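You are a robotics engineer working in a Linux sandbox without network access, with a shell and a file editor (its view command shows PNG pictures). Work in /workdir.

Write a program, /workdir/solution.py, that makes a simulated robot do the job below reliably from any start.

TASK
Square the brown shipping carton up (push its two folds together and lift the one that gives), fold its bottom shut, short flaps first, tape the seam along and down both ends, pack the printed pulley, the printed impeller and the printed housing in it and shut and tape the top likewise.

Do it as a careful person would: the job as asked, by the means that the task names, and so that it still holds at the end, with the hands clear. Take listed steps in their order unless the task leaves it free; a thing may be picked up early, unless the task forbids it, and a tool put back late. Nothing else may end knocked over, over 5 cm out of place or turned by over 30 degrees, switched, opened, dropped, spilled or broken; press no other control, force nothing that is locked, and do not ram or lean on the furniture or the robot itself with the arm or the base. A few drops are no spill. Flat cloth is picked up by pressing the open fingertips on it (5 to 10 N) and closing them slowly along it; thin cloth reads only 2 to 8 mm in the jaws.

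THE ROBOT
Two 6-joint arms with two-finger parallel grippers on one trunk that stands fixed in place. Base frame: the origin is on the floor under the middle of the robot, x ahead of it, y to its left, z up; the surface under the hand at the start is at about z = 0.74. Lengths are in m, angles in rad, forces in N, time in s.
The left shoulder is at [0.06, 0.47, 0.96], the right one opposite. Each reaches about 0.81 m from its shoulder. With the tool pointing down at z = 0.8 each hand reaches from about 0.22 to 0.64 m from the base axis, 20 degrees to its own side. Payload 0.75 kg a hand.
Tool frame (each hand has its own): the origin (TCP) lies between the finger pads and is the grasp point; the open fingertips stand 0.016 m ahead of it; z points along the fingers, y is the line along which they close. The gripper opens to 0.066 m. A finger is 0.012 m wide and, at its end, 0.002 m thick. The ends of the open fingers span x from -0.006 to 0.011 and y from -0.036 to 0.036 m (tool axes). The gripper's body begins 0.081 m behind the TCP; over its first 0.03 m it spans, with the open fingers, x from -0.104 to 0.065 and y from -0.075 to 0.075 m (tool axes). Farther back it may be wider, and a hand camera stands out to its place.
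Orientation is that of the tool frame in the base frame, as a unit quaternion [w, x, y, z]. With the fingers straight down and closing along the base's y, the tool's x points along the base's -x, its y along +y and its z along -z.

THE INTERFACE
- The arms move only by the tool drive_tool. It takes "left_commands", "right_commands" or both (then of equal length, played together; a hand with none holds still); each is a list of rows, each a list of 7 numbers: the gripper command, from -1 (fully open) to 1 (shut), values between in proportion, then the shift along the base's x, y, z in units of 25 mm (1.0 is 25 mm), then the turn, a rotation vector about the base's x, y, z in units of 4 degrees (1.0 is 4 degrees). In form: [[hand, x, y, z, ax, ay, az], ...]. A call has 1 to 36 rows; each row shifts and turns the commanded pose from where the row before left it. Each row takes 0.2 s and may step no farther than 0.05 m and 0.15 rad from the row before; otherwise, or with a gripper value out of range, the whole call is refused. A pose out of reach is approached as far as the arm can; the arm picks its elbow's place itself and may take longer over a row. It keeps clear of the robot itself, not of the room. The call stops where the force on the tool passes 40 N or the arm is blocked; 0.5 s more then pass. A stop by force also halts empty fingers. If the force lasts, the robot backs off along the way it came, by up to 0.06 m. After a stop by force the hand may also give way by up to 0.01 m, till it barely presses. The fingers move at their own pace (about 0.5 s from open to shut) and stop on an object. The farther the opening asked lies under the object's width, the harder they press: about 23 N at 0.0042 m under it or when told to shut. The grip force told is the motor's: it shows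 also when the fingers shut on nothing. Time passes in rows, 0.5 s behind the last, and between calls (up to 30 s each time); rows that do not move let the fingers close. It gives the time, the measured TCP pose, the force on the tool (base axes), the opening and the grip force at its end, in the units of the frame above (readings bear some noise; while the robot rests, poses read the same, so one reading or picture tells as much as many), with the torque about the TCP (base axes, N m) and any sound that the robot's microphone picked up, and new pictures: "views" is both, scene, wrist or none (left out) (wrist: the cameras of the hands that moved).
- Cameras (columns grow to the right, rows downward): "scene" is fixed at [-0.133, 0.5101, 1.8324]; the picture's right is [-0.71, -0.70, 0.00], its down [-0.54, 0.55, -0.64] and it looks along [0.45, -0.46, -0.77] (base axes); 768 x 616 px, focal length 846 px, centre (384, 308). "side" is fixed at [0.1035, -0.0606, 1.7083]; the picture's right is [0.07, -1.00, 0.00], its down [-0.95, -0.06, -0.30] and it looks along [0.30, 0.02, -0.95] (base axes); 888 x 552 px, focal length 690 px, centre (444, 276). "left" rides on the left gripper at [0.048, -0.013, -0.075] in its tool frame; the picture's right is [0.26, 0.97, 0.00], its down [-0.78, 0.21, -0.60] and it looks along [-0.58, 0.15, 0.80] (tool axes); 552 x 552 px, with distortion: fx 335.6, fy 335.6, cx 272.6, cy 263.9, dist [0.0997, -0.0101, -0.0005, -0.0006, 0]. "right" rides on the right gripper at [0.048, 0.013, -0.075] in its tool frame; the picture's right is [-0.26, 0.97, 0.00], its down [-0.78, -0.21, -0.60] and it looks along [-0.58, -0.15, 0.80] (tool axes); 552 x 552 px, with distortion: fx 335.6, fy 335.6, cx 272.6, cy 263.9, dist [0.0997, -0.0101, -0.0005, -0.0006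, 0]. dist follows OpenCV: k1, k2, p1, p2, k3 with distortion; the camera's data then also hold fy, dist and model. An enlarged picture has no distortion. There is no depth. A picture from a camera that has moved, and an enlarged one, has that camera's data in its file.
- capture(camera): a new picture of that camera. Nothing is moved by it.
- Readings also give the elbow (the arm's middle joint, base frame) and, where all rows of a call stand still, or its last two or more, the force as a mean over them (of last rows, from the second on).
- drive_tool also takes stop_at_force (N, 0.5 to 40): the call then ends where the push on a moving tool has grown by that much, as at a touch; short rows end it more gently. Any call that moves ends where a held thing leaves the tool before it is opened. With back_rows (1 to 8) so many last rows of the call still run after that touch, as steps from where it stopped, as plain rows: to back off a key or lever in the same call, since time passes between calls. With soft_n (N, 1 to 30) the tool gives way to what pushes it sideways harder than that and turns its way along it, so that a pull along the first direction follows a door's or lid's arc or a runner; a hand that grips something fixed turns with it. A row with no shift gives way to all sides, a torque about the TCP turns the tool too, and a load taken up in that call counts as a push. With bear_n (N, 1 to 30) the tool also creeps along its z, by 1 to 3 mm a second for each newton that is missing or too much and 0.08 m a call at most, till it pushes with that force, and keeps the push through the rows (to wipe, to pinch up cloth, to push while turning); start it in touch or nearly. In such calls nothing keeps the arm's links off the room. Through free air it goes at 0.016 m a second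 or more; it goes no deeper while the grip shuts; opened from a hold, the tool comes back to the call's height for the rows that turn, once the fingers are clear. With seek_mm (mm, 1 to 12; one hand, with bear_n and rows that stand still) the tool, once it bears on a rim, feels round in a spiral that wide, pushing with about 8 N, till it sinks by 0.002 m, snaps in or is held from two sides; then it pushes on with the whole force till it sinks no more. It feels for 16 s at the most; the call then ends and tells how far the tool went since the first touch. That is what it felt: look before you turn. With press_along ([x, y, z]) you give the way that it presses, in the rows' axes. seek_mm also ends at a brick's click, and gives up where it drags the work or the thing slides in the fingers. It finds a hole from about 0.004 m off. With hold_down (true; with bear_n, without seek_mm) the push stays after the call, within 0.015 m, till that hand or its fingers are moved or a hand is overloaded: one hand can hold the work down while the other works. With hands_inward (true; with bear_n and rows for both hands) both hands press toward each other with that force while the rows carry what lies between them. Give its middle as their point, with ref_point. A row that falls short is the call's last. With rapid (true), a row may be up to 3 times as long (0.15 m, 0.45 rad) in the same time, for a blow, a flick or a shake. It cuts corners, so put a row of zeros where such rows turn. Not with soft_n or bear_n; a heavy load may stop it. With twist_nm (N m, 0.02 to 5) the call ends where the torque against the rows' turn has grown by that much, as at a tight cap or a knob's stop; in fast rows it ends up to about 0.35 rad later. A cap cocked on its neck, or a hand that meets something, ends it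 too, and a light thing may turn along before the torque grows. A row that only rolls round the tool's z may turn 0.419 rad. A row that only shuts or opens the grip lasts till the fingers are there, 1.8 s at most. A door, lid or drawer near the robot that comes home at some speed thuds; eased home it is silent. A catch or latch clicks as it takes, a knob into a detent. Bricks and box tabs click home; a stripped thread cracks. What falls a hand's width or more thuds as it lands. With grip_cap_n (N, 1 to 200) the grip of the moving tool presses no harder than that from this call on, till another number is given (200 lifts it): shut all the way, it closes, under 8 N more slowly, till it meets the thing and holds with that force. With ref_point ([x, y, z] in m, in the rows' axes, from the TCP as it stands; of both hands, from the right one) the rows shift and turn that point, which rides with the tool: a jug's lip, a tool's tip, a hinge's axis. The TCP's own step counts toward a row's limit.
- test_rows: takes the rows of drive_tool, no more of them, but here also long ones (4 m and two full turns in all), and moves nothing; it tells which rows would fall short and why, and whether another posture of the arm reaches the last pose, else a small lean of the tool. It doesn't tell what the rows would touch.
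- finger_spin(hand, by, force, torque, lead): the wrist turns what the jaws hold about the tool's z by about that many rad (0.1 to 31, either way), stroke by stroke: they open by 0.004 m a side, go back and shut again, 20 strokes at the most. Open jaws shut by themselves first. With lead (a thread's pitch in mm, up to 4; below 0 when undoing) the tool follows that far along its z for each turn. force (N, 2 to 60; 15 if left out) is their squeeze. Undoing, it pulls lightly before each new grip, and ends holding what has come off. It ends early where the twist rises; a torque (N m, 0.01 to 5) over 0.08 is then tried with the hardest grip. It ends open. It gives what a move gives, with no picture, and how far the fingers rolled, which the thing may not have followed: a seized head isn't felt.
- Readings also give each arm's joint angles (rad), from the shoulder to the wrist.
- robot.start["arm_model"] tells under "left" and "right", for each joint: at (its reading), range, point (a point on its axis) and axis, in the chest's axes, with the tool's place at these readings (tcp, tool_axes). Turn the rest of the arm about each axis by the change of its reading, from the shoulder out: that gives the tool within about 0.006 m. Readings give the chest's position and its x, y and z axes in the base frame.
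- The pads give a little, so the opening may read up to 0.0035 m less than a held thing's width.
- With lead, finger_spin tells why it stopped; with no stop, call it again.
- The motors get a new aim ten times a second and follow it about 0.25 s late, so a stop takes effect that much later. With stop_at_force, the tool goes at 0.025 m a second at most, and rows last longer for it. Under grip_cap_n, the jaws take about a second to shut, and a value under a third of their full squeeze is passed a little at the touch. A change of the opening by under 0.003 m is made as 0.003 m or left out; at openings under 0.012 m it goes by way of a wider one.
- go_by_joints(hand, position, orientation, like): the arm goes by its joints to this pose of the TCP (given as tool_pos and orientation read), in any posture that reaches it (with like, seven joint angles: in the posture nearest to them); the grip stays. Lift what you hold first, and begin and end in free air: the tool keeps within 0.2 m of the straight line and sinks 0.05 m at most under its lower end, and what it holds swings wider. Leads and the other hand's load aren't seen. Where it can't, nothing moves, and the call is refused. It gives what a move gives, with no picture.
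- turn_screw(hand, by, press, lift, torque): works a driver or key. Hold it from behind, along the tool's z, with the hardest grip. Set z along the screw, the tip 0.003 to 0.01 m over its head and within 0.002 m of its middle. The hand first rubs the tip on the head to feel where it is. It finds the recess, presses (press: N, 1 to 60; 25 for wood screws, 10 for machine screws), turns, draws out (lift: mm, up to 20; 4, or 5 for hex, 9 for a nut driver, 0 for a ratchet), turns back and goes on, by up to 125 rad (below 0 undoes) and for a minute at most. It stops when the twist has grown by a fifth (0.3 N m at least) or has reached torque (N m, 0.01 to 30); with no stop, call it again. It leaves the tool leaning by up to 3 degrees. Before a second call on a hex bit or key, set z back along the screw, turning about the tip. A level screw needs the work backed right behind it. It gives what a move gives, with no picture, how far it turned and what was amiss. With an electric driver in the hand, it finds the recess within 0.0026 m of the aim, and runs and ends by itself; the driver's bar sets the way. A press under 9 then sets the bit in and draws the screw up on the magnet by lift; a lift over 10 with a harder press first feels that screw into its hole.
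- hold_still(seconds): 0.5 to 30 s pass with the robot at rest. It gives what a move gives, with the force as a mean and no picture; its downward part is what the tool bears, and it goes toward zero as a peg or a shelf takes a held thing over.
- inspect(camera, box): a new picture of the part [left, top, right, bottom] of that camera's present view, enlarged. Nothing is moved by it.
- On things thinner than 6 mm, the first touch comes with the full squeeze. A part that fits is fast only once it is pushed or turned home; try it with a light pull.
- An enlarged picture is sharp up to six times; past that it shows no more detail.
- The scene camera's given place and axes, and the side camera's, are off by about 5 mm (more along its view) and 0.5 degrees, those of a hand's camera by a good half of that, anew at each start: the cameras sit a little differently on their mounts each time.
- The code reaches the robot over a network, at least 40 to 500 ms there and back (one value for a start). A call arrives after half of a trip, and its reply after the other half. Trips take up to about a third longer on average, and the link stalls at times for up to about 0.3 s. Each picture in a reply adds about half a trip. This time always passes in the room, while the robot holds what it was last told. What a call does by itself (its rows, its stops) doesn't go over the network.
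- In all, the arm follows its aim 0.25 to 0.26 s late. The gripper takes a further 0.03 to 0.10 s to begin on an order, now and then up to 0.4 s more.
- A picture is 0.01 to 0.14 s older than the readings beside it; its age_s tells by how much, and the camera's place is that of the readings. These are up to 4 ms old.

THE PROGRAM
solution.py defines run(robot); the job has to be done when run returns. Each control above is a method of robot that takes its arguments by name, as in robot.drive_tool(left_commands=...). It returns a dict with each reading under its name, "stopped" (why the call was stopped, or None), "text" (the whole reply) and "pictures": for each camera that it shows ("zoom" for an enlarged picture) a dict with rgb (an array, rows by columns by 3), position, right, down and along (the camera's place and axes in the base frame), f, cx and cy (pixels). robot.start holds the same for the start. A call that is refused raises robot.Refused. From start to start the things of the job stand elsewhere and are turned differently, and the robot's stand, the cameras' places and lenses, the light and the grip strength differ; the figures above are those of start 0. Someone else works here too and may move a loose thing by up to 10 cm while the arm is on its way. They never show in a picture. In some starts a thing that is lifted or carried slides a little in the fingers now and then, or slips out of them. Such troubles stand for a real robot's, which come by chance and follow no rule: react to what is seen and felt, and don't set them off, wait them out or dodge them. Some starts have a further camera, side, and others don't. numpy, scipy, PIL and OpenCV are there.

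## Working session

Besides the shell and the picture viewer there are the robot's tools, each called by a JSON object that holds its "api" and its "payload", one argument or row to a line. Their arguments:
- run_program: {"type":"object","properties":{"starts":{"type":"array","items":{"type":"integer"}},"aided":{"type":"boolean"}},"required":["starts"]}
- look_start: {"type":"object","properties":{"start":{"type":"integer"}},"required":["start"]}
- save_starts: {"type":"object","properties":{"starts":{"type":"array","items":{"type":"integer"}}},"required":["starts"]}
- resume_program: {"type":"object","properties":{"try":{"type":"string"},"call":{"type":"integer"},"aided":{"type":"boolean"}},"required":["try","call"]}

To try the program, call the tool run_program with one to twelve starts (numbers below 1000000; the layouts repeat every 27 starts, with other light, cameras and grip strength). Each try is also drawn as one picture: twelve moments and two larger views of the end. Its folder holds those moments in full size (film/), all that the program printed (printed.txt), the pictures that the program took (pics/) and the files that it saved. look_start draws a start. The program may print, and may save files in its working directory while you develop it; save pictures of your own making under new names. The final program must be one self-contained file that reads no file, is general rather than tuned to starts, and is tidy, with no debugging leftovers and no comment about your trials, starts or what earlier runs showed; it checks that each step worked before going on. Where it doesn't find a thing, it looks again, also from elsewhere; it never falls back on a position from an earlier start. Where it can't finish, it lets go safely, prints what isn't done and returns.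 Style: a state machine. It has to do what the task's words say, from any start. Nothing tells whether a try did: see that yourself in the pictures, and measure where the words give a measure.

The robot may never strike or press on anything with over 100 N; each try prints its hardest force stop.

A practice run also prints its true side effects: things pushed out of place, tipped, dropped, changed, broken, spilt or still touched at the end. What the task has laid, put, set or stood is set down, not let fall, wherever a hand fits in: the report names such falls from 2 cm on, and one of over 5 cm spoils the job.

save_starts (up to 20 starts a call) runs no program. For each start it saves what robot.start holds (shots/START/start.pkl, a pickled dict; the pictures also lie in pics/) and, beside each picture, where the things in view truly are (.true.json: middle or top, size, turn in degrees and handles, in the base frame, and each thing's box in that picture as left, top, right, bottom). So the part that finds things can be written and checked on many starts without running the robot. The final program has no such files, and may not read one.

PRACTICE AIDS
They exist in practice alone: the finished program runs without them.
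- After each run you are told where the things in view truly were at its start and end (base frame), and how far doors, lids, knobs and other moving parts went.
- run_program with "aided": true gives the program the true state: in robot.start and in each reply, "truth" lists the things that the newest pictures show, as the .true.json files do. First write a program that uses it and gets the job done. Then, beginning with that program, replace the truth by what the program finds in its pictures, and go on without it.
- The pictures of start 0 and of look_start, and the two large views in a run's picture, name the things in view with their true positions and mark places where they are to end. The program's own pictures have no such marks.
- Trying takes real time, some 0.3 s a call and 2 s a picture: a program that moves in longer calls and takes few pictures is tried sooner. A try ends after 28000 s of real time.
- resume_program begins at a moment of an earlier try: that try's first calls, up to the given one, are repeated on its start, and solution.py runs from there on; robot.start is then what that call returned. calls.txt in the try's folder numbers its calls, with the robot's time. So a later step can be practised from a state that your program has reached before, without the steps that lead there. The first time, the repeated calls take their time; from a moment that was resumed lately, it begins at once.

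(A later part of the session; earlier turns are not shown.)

```bash
cd /workdir; sed -n 430,850p src/70_job.py
```

```text
        foot = level(carton.panels()[3 * WALLS.index(carton.rest)].mean(0)) - way * LONG / 2 + EZ * TABLE
        squeeze = 16 + 2 * min(self.visits["square_up", 0] - 1, 3)

        def folds(angle, gap=0.0):
            lean, lift = rad(min(angle, 82)), rad(max(angle - 82, 0))
            return (foot + way * (LONG * math.cos(lift) + CARD + gap) + EZ * (0.0013 + LONG * math.sin(lift)),
                    foot - way * ((WIDE + 0.003) * math.cos(lean) + gap) + EZ * (0.0018 + (WIDE + 0.003) * math.sin(lean)))

        def tools(angle, gap=0.0, rise=0.0):
            left, right = folds(angle, gap)
            thin = axes(slanted(-way, np.interp(angle, [82, 100], [47, 20])), x=-EX)
            return {"left": tip_at(left + EZ * rise, thin),
                    "right": tip_at(right + EZ * rise, leaning(way, np.interp(angle, [15, 85, 135], [53, 40, 25])), (-0.006, 0, 0))}

        def fold(first, last, force, step=4):
            across = unit(np.subtract(*folds(last))) * force
            arms.follow({hand: [tools(angle)[hand] for angle in stations(first, last, step)[1:]] for hand in HANDS},
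                        push={"left": -across if last > 82 else -way * force - EZ * 4, "right": across})

        start = 2 if carton.square < 10 else carton.square
        arms.swing(tools(start, 0.012, 0.08))
        self.confirm_carton()
        arms.set_grip({"left": SHUT})
        arms.move(tools(start, 0.012, 0.012), step=0.025)
        arms.settle(HANDS)
        arms.move(tools(start, 0.012), step=0.004)
        arms.move(tools(start), step=0.004, push={hand: -EZ * 3 for hand in HANDS})
        if start == 2:
            arms.press({"left": -way * squeeze - EZ * 4, "right": way * squeeze - EZ * 6})
            fold(2, 14, squeeze, 2)
        fold(max(start, 14), max(start, 35), 9)
        if abs((arms.miss("right") - arms.miss("left")) @ way) > 0.016:
            raise Trouble("the right fold did not come up")
        self.expected = carton.but(place=foot + way * LONG / 2, square=85)
        for first, last, force in ((max(start, 35), 80, 6), (80, 96, 7), (96, 112, 7), (112, 135, 8), (135, 110, 4), (110, 84, 1)):
            fold(first, last, force)
        arms.press(NO_PUSH)
        arms.move(tools(82, 0.03, 0.03), step=0.015)
        arms.shift({hand: EZ * 0.1 + way * 0.03 * SIDE[hand] for hand in HANDS})

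    def roll(self):
        """Takes the carton between both hands and rolls it until the end to be shut is up."""
        arms, carton = self.arms, self.carton
        up = carton.pose.R[:, 2] * self.end
        normals = {wall: carton.pose.R @ carton.wall(wall)[2] for wall in WALLS}
        wall = max(WALLS, key=lambda wall: normals[wall][1])
        left, half = unit(level(normals[wall])), (WIDE if wall in LONG_WALLS else LONG) / 2 + CARD
        if left[1] < 0.75:
            raise Trouble("no wall of the carton faces the hands")
        over = up[2] < -0.5
        angle = -math.pi if over else math.copysign(math.pi / 2, -up[0])
        start = placed(*carton.pose.p[:2], bearing(left) - math.pi / 2, carton.pose.p[2] + (-0.015 if over else 0.005))
        high = placed(self.middle, 0, 0, TABLE + 0.185)
        rolled = [Pose(high.p, turn(EY * t)) for t in stations(0, angle, 0.5)]
        motion = rolled[-1] @ start.inverse() + EY * (0.07 if self.end == TOP else 0)
        turned = carton.moved(motion)
        end = motion @ start + (turned.pose.p - motion @ carton.pose.p) - EZ * 0.002

        def tools(frame, gap=0.0, dip=10):
            dip *= abs(frame.R[2, 2])
            return {hand: tip_at(frame @ (EY * SIDE[hand] * (half + gap)),
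                                 axes(slanted(-SIDE[hand] * frame.R[:, 1], dip), x=frame.R[:, 2] * (1 if over else -1)))
                    for hand in HANDS}

        arms.swing(tools(start + EZ * 0.13, 0.05))
        arms.move(tools(start, 0.025))
        self.confirm_carton()
        arms.move(tools(start), step=0.008)
        arms.press({hand: -left * 9 * SIDE[hand] for hand in HANDS})
        self.expected = turned
        arms.move(tools(start + EZ * 0.05, dip=4), step=0.02)
        arms.move(tools(high, dip=0), step=0.02, push={hand: -EY * 9 * SIDE[hand] for hand in HANDS})
        arms.follow({hand: [tools(frame, dip=0)[hand] for frame in rolled] for hand in HANDS}, twist=0.1)
        arms.move(tools(end + EZ * 0.025), step=0.02)
        arms.move(tools(end), step=0.008)
        arms.press(NO_PUSH)
        arms.move(tools(end, 0.03), step=0.015)
        arms.move(tools(end + EZ * 0.14, 0.06, 20))

    def stance(self):
        """The walls that have to face the hands for the next step, and the carton's place for it."""
        if self.to_pack():
            return LONG_WALLS, vec(self.middle, 0.07, 0)
        if min(self.carton.upper(SHORT_WALLS)) < 78:
            return SHORT_WALLS, vec(self.middle, 0, 0)
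        return LONG_WALLS, vec(0.39 if self.end == TOP else np.clip(self.ground.edge + 0.08, 0.365, 0.38), -0.045, 0)

    def misfit(self):
        """The turn and the shift that would bring the carton into that stance."""
        walls, place = self.stance()
        angle = wrap((math.pi / 2 if walls == SHORT_WALLS else 0) - self.carton.yaw, math.pi)
        return angle, place - level(self.carton.pose.p)

    def stands_amiss(self):
        angle, shift = self.misfit()
        return abs(angle) > 0.14 or abs(shift[0]) > 0.018 or abs(shift[1]) > (0.035 if self.stance()[1][1] >= 0 else 0.02)

    def turn(self):
        """Takes the carton by an open flap and slides it round."""
        arms, carton = self.arms, self.carton
        least, shift = self.misfit()
        heights, options = self.heights("carton"), []
        walls = [wall for wall in WALLS if abs(carton.flaps[wall, carton.rest]) < 70]
        angles = [least, least - math.copysign(math.pi, least)] if abs(least) > 1.2 else [least]
        for wall, angle, hand, tilt, flip in itertools.product(walls, angles, HANDS, (0, -0.5, 0.5), (1, -1)):
            root, out = carton.hinge(wall)
            flap = carton.flaps[wall, carton.rest]
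            along, normal = flap_axes(out, flap)
            grip = Pose(root + along * 0.06, axes(turn(normal * tilt) @ -along, y=normal * flip))
            upright = np.cross(out, EZ) * rad(max(-15 - flap, 0))  # a spread flap is raised on the way
            path = [grip.about(root, upright * min(4 * t, 1)).about(carton.pose.p, EZ * angle * t) + shift * t
                    for t in np.linspace(0, 1, 13)]
            path = [path[0] - path[0].R[:, 2] * 0.06, *path, path[-1] - path[-1].R[:, 2] * 0.06]
            if (margin := ease(hand, path)) > 0.02:
                room = min(clearance(heights, pose @ HAND_BODY) for pose in path[1::4])
                options.append((min(margin, 0.3) + 10 * min(room, 0.04) - abs(flap) / 300 - 0.1 * abs(tilt), hand, angle, path))
        if not options:
            raise Trouble("no flap is within reach")
        _, hand, angle, path = max(options, key=lambda option: option[0])
        self.alone(hand, above(hand, path[0], 0.04))
        self.confirm_carton()
        arms.grip[hand] = opening(0.04)
        arms.move({hand: path[0]})
        arms.move({hand: path[1]}, step=0.02)
        arms.set_grip({hand: SHUT})
        self.expected = carton.but(place=carton.pose.p + shift, yaw=carton.yaw + angle)
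        arms.follow({hand: path[1:-1]}, step=0.02, twist=0.09)
        arms.set_grip({hand: OPEN})
        arms.move({hand: path[-1]}, step=0.025)

    # ---- the flaps

    def bend(self, walls, touch, angles, step=5):
        """Both hands lead their flaps through the angles; touch(hand, root, out, angle) gives a pose and a push."""
        hinges = {hand: self.carton.hinge(wall) for hand, wall in self.carton.facing(walls).items()}
        count = max(len(stations(*angles[hand], step)) for hand in HANDS)
        steps = {hand: [touch(hand, *hinges[hand], angle) for angle in np.linspace(*angles[hand], count)] for hand in HANDS}
        self.arms.follow({hand: [pose for pose, _ in steps[hand]] for hand in HANDS},
                         pushes={hand: [push for _, push in steps[hand]] for hand in HANDS})

    def reach_flaps(self, walls, touch, gap, rise, grips):
        """Brings the fingers against the flaps from a gap away, and gives the flaps' angles."""
        arms, facing = self.arms, self.carton.facing(walls)
        angles = {hand: self.carton.flaps[facing[hand], self.carton.rest] for hand in HANDS}

        def tools(gap):
            return {hand: touch(hand, *self.carton.hinge(facing[hand]), angles[hand], gap)[0] for hand in HANDS}

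        hover = {hand: pose + EZ * rise for hand, pose in tools(gap).items()}
        arms.swing({hand: above(hand, pose, 0.11 - rise) for hand, pose in hover.items()})
        self.confirm_carton()
        arms.move(hover)
        arms.grip.update(grips)
        arms.move(tools(0.013))
        arms.settle(HANDS)
        arms.move(tools(0), step=0.006)
        return angles

    def check_lag(self, what):
        if max(norm(self.arms.miss(hand)) for hand in HANDS) > 0.022:
            raise Trouble("the %s flaps do not follow" % what)

    def fold_short(self):
        """Folds both short flaps far into the carton with one finger each, so that they spring back to level."""
        def touch(hand, root, out, angle, gap=0.0, force=0.33):
            lever, (along, normal) = np.interp(angle, [50, 90, 150], [0.062, 0.05, 0.046]), flap_axes(out, angle)
            R = axes(slanted(-out, np.interp(angle, [0, 60, 120, 155], [55, 69, 69, 80])), x=-np.cross(out, EZ) * SIDE[hand])
            pose = tip_at(root + along * lever + normal * (CARD / 2 + gap), R, (0, -0.034 * np.sign(R[:, 1] @ out), 0))
            return pose, -normal * force / lever * np.interp(angle, [0, 50], [0.5, 1])

        angles = self.reach_flaps(SHORT_WALLS, touch, 0.05, 0.04, {hand: OPEN for hand in HANDS})
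        self.expected = self.carton.but(flaps={(wall, self.carton.rest): 90 for wall in SHORT_WALLS})
        for last in (100, 153):
            self.bend(SHORT_WALLS, touch, {hand: (angles[hand], last) for hand in HANDS})
            self.check_lag("short")
            angles = {hand: last for hand in HANDS}
        self.bend(SHORT_WALLS, lambda *place: touch(*place, force=0), {hand: (148, 75) for hand in HANDS})
        self.arms.shift({hand: EZ * 0.1 + EY * 0.04 * SIDE[hand] for hand in HANDS})

    def spread(self):
        """Bends the long flaps outward, so that a hand fits between them."""
        def touch(hand, root, out, angle, gap=0.0, force=0.33):
            along, normal = flap_axes(out, angle)
            R = axes(slanted(-out, np.interp(-angle, [0, 90], [86, 65])), x=-np.cross(out, EZ) * SIDE[hand])
            pose = tip_at(root + along * 0.058 - normal * (CARD / 2 + gap), R, (0, -0.033 * np.sign(R[:, 1] @ out), 0))
            return pose, normal * force / 0.058 * np.interp(-angle, [0, 50], [0.5, 1])

        angles = self.reach_flaps(LONG_WALLS, touch, 0.013, 0.06, {hand: OPEN for hand in HANDS})
        self.expected = self.carton.but(flaps={(wall, TOP): -47 for wall in LONG_WALLS})
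        self.bend(LONG_WALLS, touch, {hand: (angles[hand], -90) for hand in HANDS})
        self.bend(LONG_WALLS, lambda *place: touch(*place, gap=0.004, force=0), {hand: (-88, -40) for hand in HANDS})
        self.arms.shift({hand: EZ * 0.1 for hand in HANDS})

    def fold_long(self):
        """Folds both long flaps shut, the right one first, and leaves the left hand's fingers astride the seam."""
        def touch(hand, root, out, angle, gap=0.0):
            ahead, (along, normal) = np.cross(out, EZ) * SIDE[hand], flap_axes(out, angle)
            if hand == "right":
                R, back = leaning(-out, np.interp(angle, [-50, -10], [10, 22])), 0.008
                corner = (-0.006 * np.sign(R[:, 0] @ normal), 0, 0)
            else:
                first, last = axes(slanted(-out, 50 + min(angle, 0)), x=-ahead), leaning(turn(-EZ * rad(10)) @ ahead, 55)
                R = Pose(root, first).toward(Pose(root, last), np.interp(angle, [10, 80], [0, 1])).R
                back = np.interp(angle, [10, 40], [0.024, 0.03])
                corner = (np.interp(angle, [10, 40], [0, 0.006]), 0.019 * np.sign(R[:, 1] @ (out - EZ)), 0)
            pose = tip_at(root - ahead * back + along * 0.058 + normal * (CARD / 2 + gap), R, corner)
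            return pose, -normal * np.interp(angle, [-50, 0], [1, 7])

        arms, carton = self.arms, self.carton
        angles = self.reach_flaps(LONG_WALLS, touch, 0.05, 0.03, {"left": opening(0.036), "right": SHUT})
        for ends in ((30, 30), (70, 90), (90, 90)):
            ends = {hand: max(end, angles[hand]) for hand, end in zip(HANDS, ends)}
            self.bend(LONG_WALLS, touch, {hand: (angles[hand], ends[hand]) for hand in HANDS})
            self.check_lag("long")
            angles = ends
        arms.press({"left": -EZ * 16, "right": np.zeros(3)})
        arms.shift({"right": vec(0, -0.08, 0.06)})
        arms.grip["right"] = OPEN
        arms.swing({"right": peering("right", carton.pose.p, 90, 40, 0.45)})
        shut = carton.but(square=90, flaps={(wall, carton.rest): 90 for wall in WALLS})
        seen = fit_carton(self.pictures(["right"]), shut, LONG_WALLS)[1]
        self.carton = self.expected = seen
        if min(seen.upper(LONG_WALLS)) < SHUT_ANGLE:
            raise Trouble("the long flaps are not held shut")
        return "take_gun"

    # ---- the tape

    def gun_arc(self, gun, degrees):
        """The hand lifts the handle while the roller stays on the table, so that the gun swings in the fingers."""
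        grip = gun @ gun_hold(90, -0.048, 0.025)
        return [grip + gun.R @ vec(1 - math.cos(rad(angle)), 0, math.sin(rad(angle))) * 0.2 for angle in degrees]

    @staticmethod
    def within_wrist(gun):
        """The gun's pose, turned about the grip just so far that the wrist can follow."""
        grip = gun @ gun_hold(90).p
        for angle in sorted(range(-16, 17), key=abs):
            turned = gun.about(grip, EZ * rad(angle))
            if ease("right", [turned @ gun_hold(90) + turned.R @ vec(0.06, 0, 0.2) * t for t in (0, 0.5, 1)]) > 0.07:
                return turned
        raise Trouble("the tape gun is out of reach")

    def grip_gun(self):
        """Looks for the gun, and shuts the fingers on its handle with the hand's camera toward the roll."""
        arms = self.arms
        for choice in range(4):
            views = self.peer("right", self.gun.p, choice) if choice < 3 else self.sweep(["right"])
            found = find_gun(views, around(self.gun.p, 0.18) if choice < 2 else WORKTOP)
            if found is None:
                continue
            self.gun, gun = found, self.within_wrist(found)
            grip, = self.gun_arc(gun, [0])
            arms.swing({"right": grip + EZ * 0.13})
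            arms.move({"right": grip + EZ * 0.07})
            found = find_gun(self.pictures(["right"]), around(gun.p, 0.15))
            if found is None or norm(found @ gun_hold(90).p - self.gun @ gun_hold(90).p) < 0.012:
                break
            self.gun = found
            arms.move({"right": grip + EZ * 0.13})
        else:
            raise Trouble("the tape gun is not seen")
        arms.grip["right"] = opening(0.05)
        arms.move({"right": grip + EZ * 0.04})
        arms.settle(["right"])
        arms.move({"right": grip}, step=0.015)
        self.held["right"] = "gun"
        arms.set_grip({"right": SHUT})
        self.check_hold("right")
        return gun

    def lift_gun(self):
        arms, gun = self.arms, self.grip_gun()
        arms.load["right"], self.hold = (3.5, vec(0.05, 0, 0.05)), gun_hold(42)
        path = self.gun_arc(gun, range(10, 51, 10))
        arms.follow({"right": path + [path[-1] + EZ * 0.05]}, step=0.02, rest=3)
        self.check_hold("right")

    def see_hold(self):
        """Measures how the gun sits in the hand."""
        arms = self.arms
        self.check_hold("right")
        self.hold = fit_hold(self.pictures(["right"]), arms.pose("right"), self.hold)
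        arms.load["right"] = 3.5, self.hold.inverse() @ vec(0.02, -0.005, 0.025)
        arms.contact["right"] = self.hold.inverse() @ ROLLER

    def gun_tool(self, along, up, lean, aside=0.0):
        """The hand's pose for the roller so far along the seam and above it.

        The gun leans toward the robot by so many degrees, or by more where the arm is too short.
        """
        for extra in range(0, 21, 2):
            R = turn(-EY * rad(lean + extra)) @ np.column_stack([-EZ, EX, -EY])
            pose = self.seam @ Pose(vec(along, aside, up) + self.drift - R @ ROLLER, R) @ self.hold
            if ease("right", [pose]) > -0.02:
                return pose
        raise Trouble("the seam is out of reach")

    def take_gun(self):
        arms = self.arms
        undisturbed = self.gun is self.home
        self.lift_gun()
        if undisturbed:
            self.home = self.gun
        top = self.carton.pose.p[2] + CREASE["front"] + CARD / 2
        self.seam, self.drift = placed(*self.carton.pose.p[:2], wrap(self.carton.yaw, math.pi), top), np.zeros(3)
        arms.swing({"right": GUN_ALOFT})
        arms.swing({"right": self.gun_tool(0.09, 0.03, FAR_LEAN, -0.22)})
        self.see_hold()
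        arms.follow({"right": [self.gun_tool(0.135, 0.025, 26, aside) for aside in (-0.12, 0)] +
                     [self.gun_tool(AT_WALL + 0.018, -0.02, 22)]})
        return "tape_far_wall"

    def lead_roller(self, points, step=0.012):
        """Leads the roller through points (along, up, lean, push along, push up), and counts the rips of the tape.

        Where the roller presses, its aim then follows the carton's give; in the other directions it is put right.
        """
        arms = self.arms
        pushes = [vec(point[3], 0, point[4]) for point in points]
        arms.follow({"right": [self.gun_tool(*point[:3]) for point in points]}, step=step, twist=0.08,
                    pushes={"right": [self.seam.R @ push for push in pushes]})
        self.check_hold("right")
        off = self.seam.inverse() @ arms.pose("right") @ arms.contact["right"] - vec(points[-1][0], 0, points[-1][1])
        self.drift = np.clip(self.drift + 0.6 * np.where(np.abs(pushes[-1]) > 4, off - self.drift, -off), -0.015, 0.015)
        return arms.heard("rip")

    def tape_wall(self, side, lean, depths):
        """Rolls over an end wall, harder each time, until tape has been heard to run all the way."""
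        wall, stretch = side * AT_WALL, (self.end, side)
        for push, enough in ((5.5, 3), (6.5, 2), (8, 2)):
            self.drift = np.zeros(3)
            self.lead_roller([(wall + side * 0.018, depths[0], lean, 0, 0)])
            self.rips[stretch] += self.lead_roller([(wall, depths[0], lean, -force * side, 0) for force in (0, push / 2, push)], 0.006)
            for depth in depths:
                self.rips[stretch] += self.lead_roller([(wall, depth, lean, -push * side, side)], 0.007)
            if self.rips[stretch] >= enough:
                return
            self.lead_roller([(wall, depths[-1], lean, 0, 0), (wall + side * 0.018, depths[-1], lean, 0, 0)])
        raise Trouble("the tape does not take on the end wall")

    def tape_far_wall(self):
        self.tape_wall(1, FAR_LEAN, (-0.066, -0.055, -0.043, -0.031, -0.018))
        self.drift = np.zeros(3)
        self.lead_roller([(AT_WALL, -0.01, 20, -3, 1), (AT_WALL + 0.002, 0, 22, 0, 2), (AT_WALL + 0.002, 0.026, 24, 0, 2)])
        return "tape_seam"

    def tape_seam(self):
        """Rolls toward the robot; once the first length holds the flaps, the left hand moves over to the rim."""
        stretch = self.end, 0
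        self.lead_roller([(0.104, 0.026, 18, 0, 0)])
        self.rips[stretch] += self.lead_roller([(0.102, ROLLER_RADIUS, 16, 0, -force) for force in (0, 7)], 0.007)
        for along in np.arange(0.098, -0.11, -0.02):
            if 0.03 < along < 0.05:
                self.hold_rim()
            self.rips[stretch] += self.lead_roller([(along, ROLLER_RADIUS, np.interp(along, [0.06, 0.1], [8, 16]), -1.5, -7)])
        if self.rips[stretch] < 7:
            raise Trouble("the tape does not take on the seam")
        self.lead_roller([(-0.102, ROLLER_RADIUS, 10, 0, 0)])
        self.drift = np.zeros(3)
        self.lead_roller([(-0.103, 0.024, 10, 0, 0), (-AT_WALL - 0.018, 0.022, 30, 0, 0)])
        return "tape_near_wall"

    def hold_rim(self):
        arms = self.arms
        rim = self.seam @ tip_at(vec(0, 0.062, 0.001), leaning(-EY, 45), (0.006, 0, 0))
        arms.press({"left": np.zeros(3)})
        arms.shift({"left": vec(-0.01, 0.02, 0.03)})
        arms.grip["left"] = OPEN
        arms.move({"left": rim + vec(0, 0.01, 0.025)})
        arms.move({"left": rim}, step=0.012)
        arms.press({"left": -EZ * 14})

    def tape_near_wall(self):
        self.tape_wall(-1, NEAR_LEAN, (-0.014, -0.025, -0.036, -0.047, -0.057))
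        return "cut"

    def cut(self):
        """Tilts the gun until its teeth part the tape."""
        arms = self.arms
        flush = self.gun_tool(-AT_WALL, -0.052, 39)
        teeth = flush @ self.hold.inverse() @ TEETH
        for lean in range(51, 20, -5):
            arms.move({"right": flush.about(teeth, self.seam.R[:, 1] * rad(39 - lean))}, twist=0.05,
                      push={"right": self.seam.R @ vec(4, 0, -2)})
            if arms.heard("snap"):
                break
        else:
            raise Trouble("the tape does not part")
        self.laid = True
        arms.press({"right": np.zeros(3)})
        arms.shift({"right": self.seam.R @ vec(-0.02, 0, 0.01)}, step=0.01)
        arms.shift({"right": EZ * 0.09}, step=0.025)
        arms.press({"left": np.zeros(3)})
        arms.shift({"left": vec(0, 0.04, 0.08)})
        self.withdraw(["left"])
        arms.shift({"right": vec(0.08, -0.15, 0)})
        return "return_gun"

    def return_gun(self):
        """Lays the gun back where it lay: roller first, then the handle swings down."""
        arms = self.arms
        if "right" not in self.held:
            self.lift_gun()
        self.check_hold("right")
        home = self.within_wrist(self.home)
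        path = self.gun_arc(home, (48, 40, 30, 20, 10, 0))
        if arms.goal("right").p[1] > -0.33:
            arms.swing({"right": GUN_ALOFT})
        arms.descend({"right": path[0] + EZ * 0.015}, 0.075, step=0.02)
        arms.load["right"] = 1.5, np.zeros(3)
        arms.follow({"right": path}, step=0.012)
        arms.load["right"], arms.contact["right"] = (0.0, np.zeros(3)), EZ * TIP
        self.release("right", 0.05)
        arms.shift({"right": EZ * 0.12})
        self.gun = find_gun(self.peer("right", home.p), around(home.p, 0.15)) or home


def run(robot):
    Job(robot).run()
```

```bash
cd /workdir; cat dev/j.py dev/mk.sh dev/v.sh dev/lg.py dev/ed.py dev/lib.py
```

```text
# ---- dev harness
import pickle,time,os,base64,zlib,traceback,sys
np.set_printoptions(precision=3,suppress=True,linewidth=190)
TR={}; LOG=[]; RESUME=None; FIX=True; STOP=None; MAXT=6; DUMP=True; VERB=()
class Proxy:
    def __init__(s,robot,n=0): s._r=robot; s.n=n; s.start=robot.start; s.Refused=robot.Refused; s.job=None
    def __getattr__(s,k):
        f=getattr(s._r,k)
        def g(**a):
            s.n+=1; r=f(**a); J=s.job
            for t in r.get('truth') or (): t['call']=s.n; TR[t['name'].replace('brown shipping ','').replace('printed ','')]=t
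            if k!='capture' and J is not None:
                A=J.arms; A.reading=r
                LOG.append(dict(n=s.n,state=J.state,line=[f.lineno for f in traceback.extract_stack() if f.name not in('g','run','play','follow','move','<module>','wrapped')][-3:],aim=dict(A.aim),zero=dict(A.zero),push=dict(A.push),r={x:y for x,y in r.items() if x not in('pictures','truth')}))
                if J.state in VERB: show(J,'   ')
            return r
        return g
def freeze(o):
    if isinstance(o,Proxy): return {'__cls__':'Proxy'}
    if isinstance(o,Counter): return {'__cls__':'Counter','v':dict(o)}
    if isinstance(o,dict): return {k:freeze(v) for k,v in o.items() if k not in('pictures','truth') and not callable(v)}
    if isinstance(o,(list,tuple)): return type(o)(freeze(v) for v in o)
    if type(o).__name__=='View': return {'__cls__':'View','name':o.name,'png':cv2.imencode('.png',o.rgb)[1],'focal':o.focal,'centre':o.centre,'size':o.size,'pose':freeze(o.pose),'joints':o.joints,'layers':{}}
    if type(o).__name__ in globals() and hasattr(o,'__dict__'): return {'__cls__':type(o).__name__,**freeze(o.__dict__)}
    return o
def thaw(o,robot=None):
    if isinstance(o,dict):
        if o.get('__cls__')=='Proxy': return robot
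        if o.get('__cls__')=='Counter': return Counter(o['v'])
        if '__cls__' in o:
            c=globals()[o['__cls__']]; x=c.__new__(c); x.__dict__.update({k:thaw(v,robot) for k,v in o.items() if k!='__cls__'})
            if c is View: x.rgb=cv2.imdecode(x.png,1)
            return x
        return {k:thaw(v,robot) for k,v in o.items()}
    if isinstance(o,(list,tuple)): return type(o)(thaw(v,robot) for v in o)
    return o
def show(J,tag='',hands=HANDS):
    a=J.arms
    print(tag,'#%d'%J.robot.n,*['%s p%s miss%s g%.0f'%(h[0],np.round(a.pose(h).p*1e3).astype(int),np.round(a.miss(h)*1e3).astype(int),a.gap(h)*1e3) for h in hands],a.reading['stopped'] or '',a.reading.get('heard') or '')
def truth_carton(since,old=None,TR=TR):
    C=Carton(TOP,(0,0),0,old.square if old else 90,old.flaps if old else None); C.pose=Pose(np.zeros(3),np.eye(3)); pts={}
    for k,t in TR.items():
        w=k.split()
        if w[0]!='carton' or t['call']<since or 'centre' not in t: continue
        if len(w)==1: pts[0]=t['centre']
        elif w[1] not in WALLS: continue
        elif w[2]=='wall': pts[3*WALLS.index(w[1])]=t['centre']; C.square=180-t['now'] if w[1]=='back' else t['now']
        else: pts[3*WALLS.index(w[1])+(1 if w[2]=='top' else 2)]=t['centre']; C.flaps[w[1],TOP if w[2]=='top' else BOTTOM]=t['now']
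    if len(pts)<3: return None
    Q=C.panels(); a=np.array([Q[k].mean(0) for k in pts]); b=np.array([pts[k] for k in pts])
    if np.linalg.svd(a-a.mean(0))[1][1]<.01: return None
    R=Rotation.align_vectors(b-b.mean(0),a-a.mean(0))[0].as_matrix(); C.pose=Pose(b.mean(0)-R@a.mean(0),R)
    D=C.moved(Pose(np.zeros(3),np.eye(3))); D.tilt=deg(D.pose.apart(C.pose)[1]); D.lift=C.pose.p[2]-D.pose.p[2]
    return D
def cs(C):
    if C is None: return 'None'
    return '%s(%.0f,%.0f) y%.0f sq%.0f'%({1:'TOP',-1:'BOT'}.get(C.rest,C.rest),*(C.pose.p[:2]*1e3),deg(C.yaw),C.square)+('' if C.rest in WALLS else ' f%s'%[round(x) for x in C.upper(WALLS)])+(' TILT%.0f'%C.tilt if getattr(C,'tilt',0)>3 else '')
def cdiff(a,b):
    """Largest distance of a panel corner to the nearest true one."""
    A,B=a.panels().reshape(-1,3),b.panels().reshape(-1,3); return np.linalg.norm(A[:,None]-B,axis=-1).min(1).max()
def dump(J,kind,**d):
    if DUMP: pickle.dump(freeze(dict(state=J.state,views=J.seen,TR=dict(TR),n=J.robot.n,since=J.since,hands={h:J.arms.pose(h) for h in HANDS},**d)),open('%s_%03d.pkl'%(kind,J.robot.n),'wb'))
def tpart(J,name):
    t=TR.get(name); return t and t['call']>=J.since and t
def spy(name,report):
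    f=globals()[name]
    def g(views,*a,**k):
        if spy.depth: return f(views,*a,**k)
        spy.depth+=1; t=time.process_time()
        try: r=f(views,*a,**k)
        finally: spy.depth-=1
        spy.job.seen=views; spy.job.cpu+=time.process_time()-t
        return report(spy.job,r,*a,**k)
    globals()[name]=g
spy.depth=0
def r_carton(kind):
    def rep(J,r,*a,**k):
        C=r[1] if isinstance(r,tuple) else r; T=truth_carton(J.since,J.true); J.true=T or J.true
        d=cdiff(C,T) if C and T else 0; bad=T is not None and (C is None or d>.025)
        if kind!='follow' or bad or d>.012: print('    %s #%d'%(kind,J.robot.n),cs(C),'| true',cs(T),'d%.0f'%(d*1e3),'MISSEEN' if bad else '')
        dump(J,'c'+kind,args=a,result=C,true=T)
        if bad and FIX: return (0,T) if isinstance(r,tuple) else T
        return r
    return rep
def r_part(J,r,name,*a):
    t=tpart(J,name); d=r and t and (r[0].p[:2]-t['centre'][:2])*1e3; y=r and t and name=='housing' and deg(wrap(bearing(r[0].R[:,0])-rad(t['yaw']),math.pi))
    bad=bool(t and (r is None or norm(d)>10 or abs(y)>10 or r[1]!=(name!='housing')))
    if J.state!='choose' or bad: print('    %s #%d'%(name,J.robot.n),r and (r[0].p[:2]*1e3).round(),'err',None if d is None or d is False else np.round(d),y and round(y),t and t['tilt'] or '',('MISSEEN',t['centre']) if bad else '')
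    if J.state!='choose': dump(J,'p'+name,args=a,result=r)
    return r
def r_gun(J,r,*a):
    t=tpart(J,'blue tape gun'); print('    gun #%d'%J.robot.n,r and ((r.p[:2]*1e3).round(),round(deg(bearing(r.R[:,0])),1)),'| true',t and (t['centre'],t['yaw'],t['tilt'])); dump(J,'gun',args=a,result=r)
    return r
def r_hold(J,r,*a):
    print('    hold #%d dip %.1f'%(J.robot.n,deg(math.asin(-r.R[2,2]))),(r.p*1e3).round(1)); dump(J,'hold',args=a,result=r); return r
for _n,_r in dict(find_carton=r_carton('find'),find_flat_carton=r_carton('flat'),follow_carton=r_carton('follow'),fit_carton=r_carton('fit'),find_part=r_part,find_gun=r_gun,fit_hold=r_hold).items(): spy(_n,_r)
class Halt(BaseException): pass
STATES='calibrate survey choose clear lay square_up roll turn fold_short spread pack fold_long take_gun tape_far_wall tape_seam tape_near_wall cut return_gun finish'.split()
def run(robot):
    global print
    import builtins; real=builtins.print; out=open('log.txt','w')
    def print(*a,**k): k['file']=out; real(*a,**k); out.flush()
    robot=Proxy(robot); first='calibrate'; J=Job(robot); J.true=None; J.since=0; J.cpu=0; J.state=None
    if RESUME:
        robot.n,first,old=pickle.loads(zlib.decompress(base64.b64decode(RESUME))); old=thaw(old,robot); J.arms.__dict__.update(old.__dict__.pop('arms').__dict__); J.__dict__.update(old.__dict__); J.visits['trouble']=0
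    robot.job=spy.job=J; J.seen=None
    def pictures(*a,f=J.pictures):
        if J.state!='survey': J.since=robot.n+1
        return f(*a)
    J.pictures=pictures
    for name in STATES:
        def wrapped(f=getattr(J,name),name=name):
            J.state=name; J.seen=None
            if name!='calibrate':
                J.visits[name,len(J.taped)]-=1; pickle.dump((robot.n,name,freeze(J)),open('ck_%03d_%s.pkl'%(robot.n,name),'wb')); J.visits[name,len(J.taped)]+=1
            if name!='choose': print('>%s #%d t=%.0f'%(name,robot.n,J.arms.reading['clock']))
            if STOP and STOP(J,name) or J.visits['trouble']>=MAXT: raise Halt()
            return f()
        setattr(J,name,wrapped)
    try: J.run(first)
    except Halt: print('HALT')
    except Exception: traceback.print_exc(file=out); real('CRASH')
    print('END #%d t=%.0f cpu=%.0f'%(robot.n,J.arms.reading['clock'],J.cpu))
    pickle.dump(LOG,open('log.pkl','wb')); real('END',J.state,'#%d t=%.0f troubles'%(robot.n,J.arms.reading['clock']),J.visits['trouble'])
#!/bin/bash
# usage: dev/mk.sh [-r checkpoint.pkl] files...
cd /workdir; R=""
if [ "$1" = "-r" ]; then R=$2; shift 2; fi
cat "$@" > solution.py
if [ -n "$R" ]; then python - "$R" >> solution.py <<'P'
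import sys,zlib,base64
print("\nRESUME=%r"%base64.b64encode(zlib.compress(open(sys.argv[1],'rb').read())).decode())
P
fi
python -m py_compile solution.py
#!/bin/bash
# v.sh run [from-line-regex] : compact log
f=$(ls -d /workdir/runs/$1* | tail -1)/log.txt
sed -n "/${2:-.}/,\$p" $f | grep -v "err \[ *-\?[0-9]\. *-\?[0-9]\.\] \(False\|-\?[0-9]\) *[0-9]* *$" | sed 's/array//g; s/  */ /g; s/, /,/g' | cut -c1-${3:-150}
"""lg.py run first last : the moves of a run"""
exec(open('/workdir/dev/lib.py').read())
L=pickle.load(open(rundir(sys.argv[1])+'/log.pkl','rb')); a,b=map(int,sys.argv[2:4]); hands=sys.argv[4:] or HANDS
for l in L:
    if a<=l['n']<=b:
        r=l['r']; out=[]
        for h in hands:
            P=forward(h,np.delete(r[h+'_joint angles'],2)+l['zero'][h]); G=forward(h,l['aim'][h]); t=P@(EZ*TIP)
            out.append('%s%s m%s g%.0f %s'%(h[0],(t*1e3).round().astype(int),((t-G@(EZ*TIP))*1e3).round().astype(int),r[h+'_finger_gap']*1e3,'P%s F%s'%(l['push'][h].round().astype(int),np.round(r[h+'_ft_force']).astype(int)) if norm(l['push'][h])>.1 or os.environ.get('F') else ''))
        print(' '.join(('%d %s %s %s %s'%(l['n'],l['state'][:2],' '.join(out),(r['stopped'] or '')[:30],r.get('heard') or '')).split()).replace('[ ','['))
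G,A,K,C,S,R,J=['/workdir/src/%s.py'%x for x in('10_geo','20_arms','30_cams','40_carton','50_sight','60_ground','70_job')]
def sub(f,a,b,n=1):
    s=open(f).read(); assert s.count(a)>=1,('missing',f,a); assert n==0 or s.count(a)==n,(f,a,s.count(a)); open(f,'w').write(s.replace(a,b))
def span(f,a,b,new):
    s=open(f).read(); i=s.index(a); j=s.index(b,i) if b else len(s); open(f,'w').write(s[:i]+new+s[j:])
import pickle,sys,glob,json,os
for f in sorted(glob.glob('/workdir/src/*.py')): exec(open(f).read())
from PIL import Image
np.set_printoptions(precision=3,suppress=True,linewidth=190)
exec(open('/workdir/dev/j.py').read().split("for _n,_r in")[0])
def load(f): return thaw(pickle.load(open(f,'rb')))
def loadck(f): n,name,J=pickle.load(open(f,'rb')); return thaw(J)
def rundir(r):
    return sorted(glob.glob('/workdir/runs/%s*'%r))[-1]
def crop(v,at,r,size,lines=(),img=None):
    c=v.pixel(at); R=r*v.focal[0]/norm(at-v.pose.p); k=size/2/R; M=np.array([[k,0,size/2-k*c[0]],[0,k,size/2-k*c[1]]])
    im=cv2.warpAffine(v.rgb if img is None else img,M,(size,size))
    for ls,col in lines:
        for q in ls:
            px=v.pixel(q)
            if px.min()>-5000: cv2.polylines(im,[((px*k+M[:,2])*8).round().astype(np.int32)],True,col,1,cv2.LINE_AA,3)
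    return im
def whole(v,size,lines=()):
    k=size/max(v.size); im=np.zeros((size,size,3),np.uint8); a=cv2.resize(v.rgb,None,fx=k,fy=k,interpolation=cv2.INTER_AREA); im[:a.shape[0],:a.shape[1]]=a[:size,:size]
    for ls,col in lines:
        for q in ls:
            px=v.pixel(q)
            if px.min()>-5000: cv2.polylines(im,[(px*k*8).round().astype(np.int32)],True,col,1,cv2.LINE_AA,3)
    return im
def sheet(rows,out='/tmp/o.png'):
    w=max(len(r) for r in rows); Image.fromarray(np.vstack([np.hstack(r+[np.zeros_like(r[0])]*(w-len(r))) for r in rows])).save(out)
def rings(solids): return [s[k:k+20] for s in solids if len(s)==40 for k in(0,20)]+[s[list(i)] for s in solids if len(s)==8 for i in((0,2,6,4),(1,3,7,5))]
MAG,CYAN=(255,0,255),(0,255,255)
```

```bash
cd /workdir; export OMP_NUM_THREADS=1; dev/v.sh 050_start117 square_up 130 | head -30; F=1 python dev/lg.py 050_start117 128 150; dev/v.sh 050_start123 square_up | head -3; dev/v.sh 050_start125 square_up | head -3
```

```text
>square_up #127 t=201
square_up: stopped in row 4 (right hand): the force on the tool passed its limit at 40 N (the readings are from after the stop); t
 find #153 front(397,-75) y91 sq2 | true front(398,-74) y91 sq2 d2 
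>square_up #153 t=240
square_up: the right fold did not come up
 find #181 front(398,-30) y91 sq2 | true front(399,-29) y91 sq2 d2 
>lay #181 t=281
 find #195 front(396,-56) y88 sq2 | true front(397,-55) y88 sq2 d2 
>square_up #195 t=300
 find #222 front(404,3) y87 sq8 | true front(405,4) y87 sq8 d2 
>lay #222 t=345
 find #236 front(397,-58) y87 sq4 | true front(397,-58) y86 sq4 d1 
>square_up #236 t=364
square_up: the right fold did not come up
 find #264 front(405,-11) y86 sq4 | true front(406,-10) y86 sq3 d2 
>lay #264 t=406
 find #278 front(397,-58) y87 sq4 | true front(398,-57) y88 sq3 d2 
>square_up #278 t=425
square_up: stopped in row 2 (right hand): the force on the tool passed its limit at 40 N (the readings are from after the stop); t
 find #302 front(397,-66) y89 sq6 | true front(397,-66) y89 sq5 d2 
>square_up #302 t=461
square_up: the right fold did not come up
 find #330 front(400,-23) y93 sq4 | true front(402,-22) y93 sq3 d3 
>lay #330 t=502
 find #344 front(398,-56) y89 sq4 | true front(398,-55) y89 sq3 d3 
>square_up #344 t=521
square_up: the right fold did not come up
HALT
END #366 t=559 cpu=32
128 sq l[394 134 819] m[0 2 -3] g66 P[0 0 0] F[0 0 4] r[403 -272 821] m[0 1 -2] g66 P[0 0 0] F[2 2 4]
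131 sq l[392 134 817] m[-2 2 -4] g0 P[0 0 0] F[1 0 2] r[403 -273 821] m[-1 1 -3] g66 P[0 0 0] F[2 1 2]
132 sq l[393 132 751] m[0 0 -3] g0 P[0 0 0] F[-6 3 5] r[404 -272 754] m[0 1 -2] g66 P[0 0 0] F[-6 -1 4]
133 sq l[394 132 751] m[0 0 -3] g0 P[0 0 0] F[7 -4 -8] r[404 -272 754] m[0 1 -1] g66 P[0 0 0] F[6 2 -7]
134 sq l[392 132 753] m[-2 0 0] g0 P[0 0 0] F[8 -5 -6] r[404 -272 754] m[0 1 -1] g66 P[0 0 0] F[5 2 -6]
135 sq l[392 132 753] m[-1 0 0] g0 P[0 0 0] F[-1 0 -4] r[404 -272 754] m[0 1 -1] g66 P[0 0 0] F[6 2 -6]
136 sq l[395 131 744] m[1 -1 3] g0 P[0 0 0] F[-5 4 5] r[405 -273 744] m[1 0 1] g66 P[0 0 0] F[-9 -3 10]
137 sq l[395 123 740] m[1 3 -2] g0 P[0 0 -3] F[-6 5 5] r[406 -273 744] m[3 -12 1] g65 P[0 0 -3] F[-14 -14 18]
138 sq l[386 111 741] m[-8 -9 0] g0 P[0 -16 -4] F[-2 1 -1] r[406 -258 745] m[2 3 1] g66 P[0 16 -6] F[2 1 0] stopped in row 4 (right hand):
139 sq l[387 110 742] m[1 -1 1] g0 P[0 0 0] F[1 1 -4] r[406 -259 745] m[0 -1 0] g66 P[0 0 0] F[1 0 0]
140 sq l[387 110 743] m[2 -1 2] g15 P[0 0 0] F[2 1 3] r[406 -259 745] m[0 -1 0] g66 P[0 0 0] F[0 0 0]
141 sq l[388 128 768] m[2 -3 5] g15 P[0 0 0] F[6 -5 -6] r[406 -259 745] m[0 -1 0] g66 P[0 0 0] F[1 1 0]
142 sq l[392 127 923] m[6 -4 10] g15 P[0 0 0] F[0 -1 -4] r[406 -259 745] m[0 -1 0] g66 P[0 0 0] F[0 2 0]
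143 sq l[388 129 918] m[2 -2 5] g15 P[0 0 0] F[4 -2 3] r[406 -259 745] m[0 -1 0] g66 P[0 0 0] F[0 1 0]
144 sq l[387 129 917] m[2 -2 4] g15 P[0 0 0] F[2 -1 2] r[405 -260 745] m[0 -2 0] g66 P[0 0 0] F[-4 0 -6]
145 sq l[387 129 917] m[1 -2 4] g15 P[0 0 0] F[2 -1 3] r[405 -260 745] m[-1 -2 0] g66 P[0 0 0] F[-2 1 -5]
146 sq l[387 129 917] m[2 -2 4] g15 P[0 0 0] F[1 0 2] r[411 -279 774] m[4 -1 5] g66 P[0 0 0] F[7 2 -6]
147 sq l[387 129 917] m[2 -2 4] g15 P[0 0 0] F[1 -1 2] r[413 -279 925] m[7 -1 7] g66 P[0 0 0] F[-2 1 -5]
148 sq l[387 130 916] m[1 -2 3] g15 P[0 0 0] F[0 0 2] r[410 -280 921] m[4 -2 3] g66 P[0 0 0] F[4 0 2]
149 ch l[351 252 1011] m[-1 -1 0] g66 P[0 0 0] F[7 -4 2] r[354 -253 1011] m[1 0 1] g66 P[0 0 0] F[0 -1 -6]
>square_up #168 t=300
 find #195 front(393,-34) y92 sq82 | true front(390,-29) y92 sq82 d9 
>roll #195 t=357
>square_up #166 t=247
 find #193 front(402,4) y87 sq80 | true front(404,1) y86 sq79 d5 
>roll #193 t=292
```

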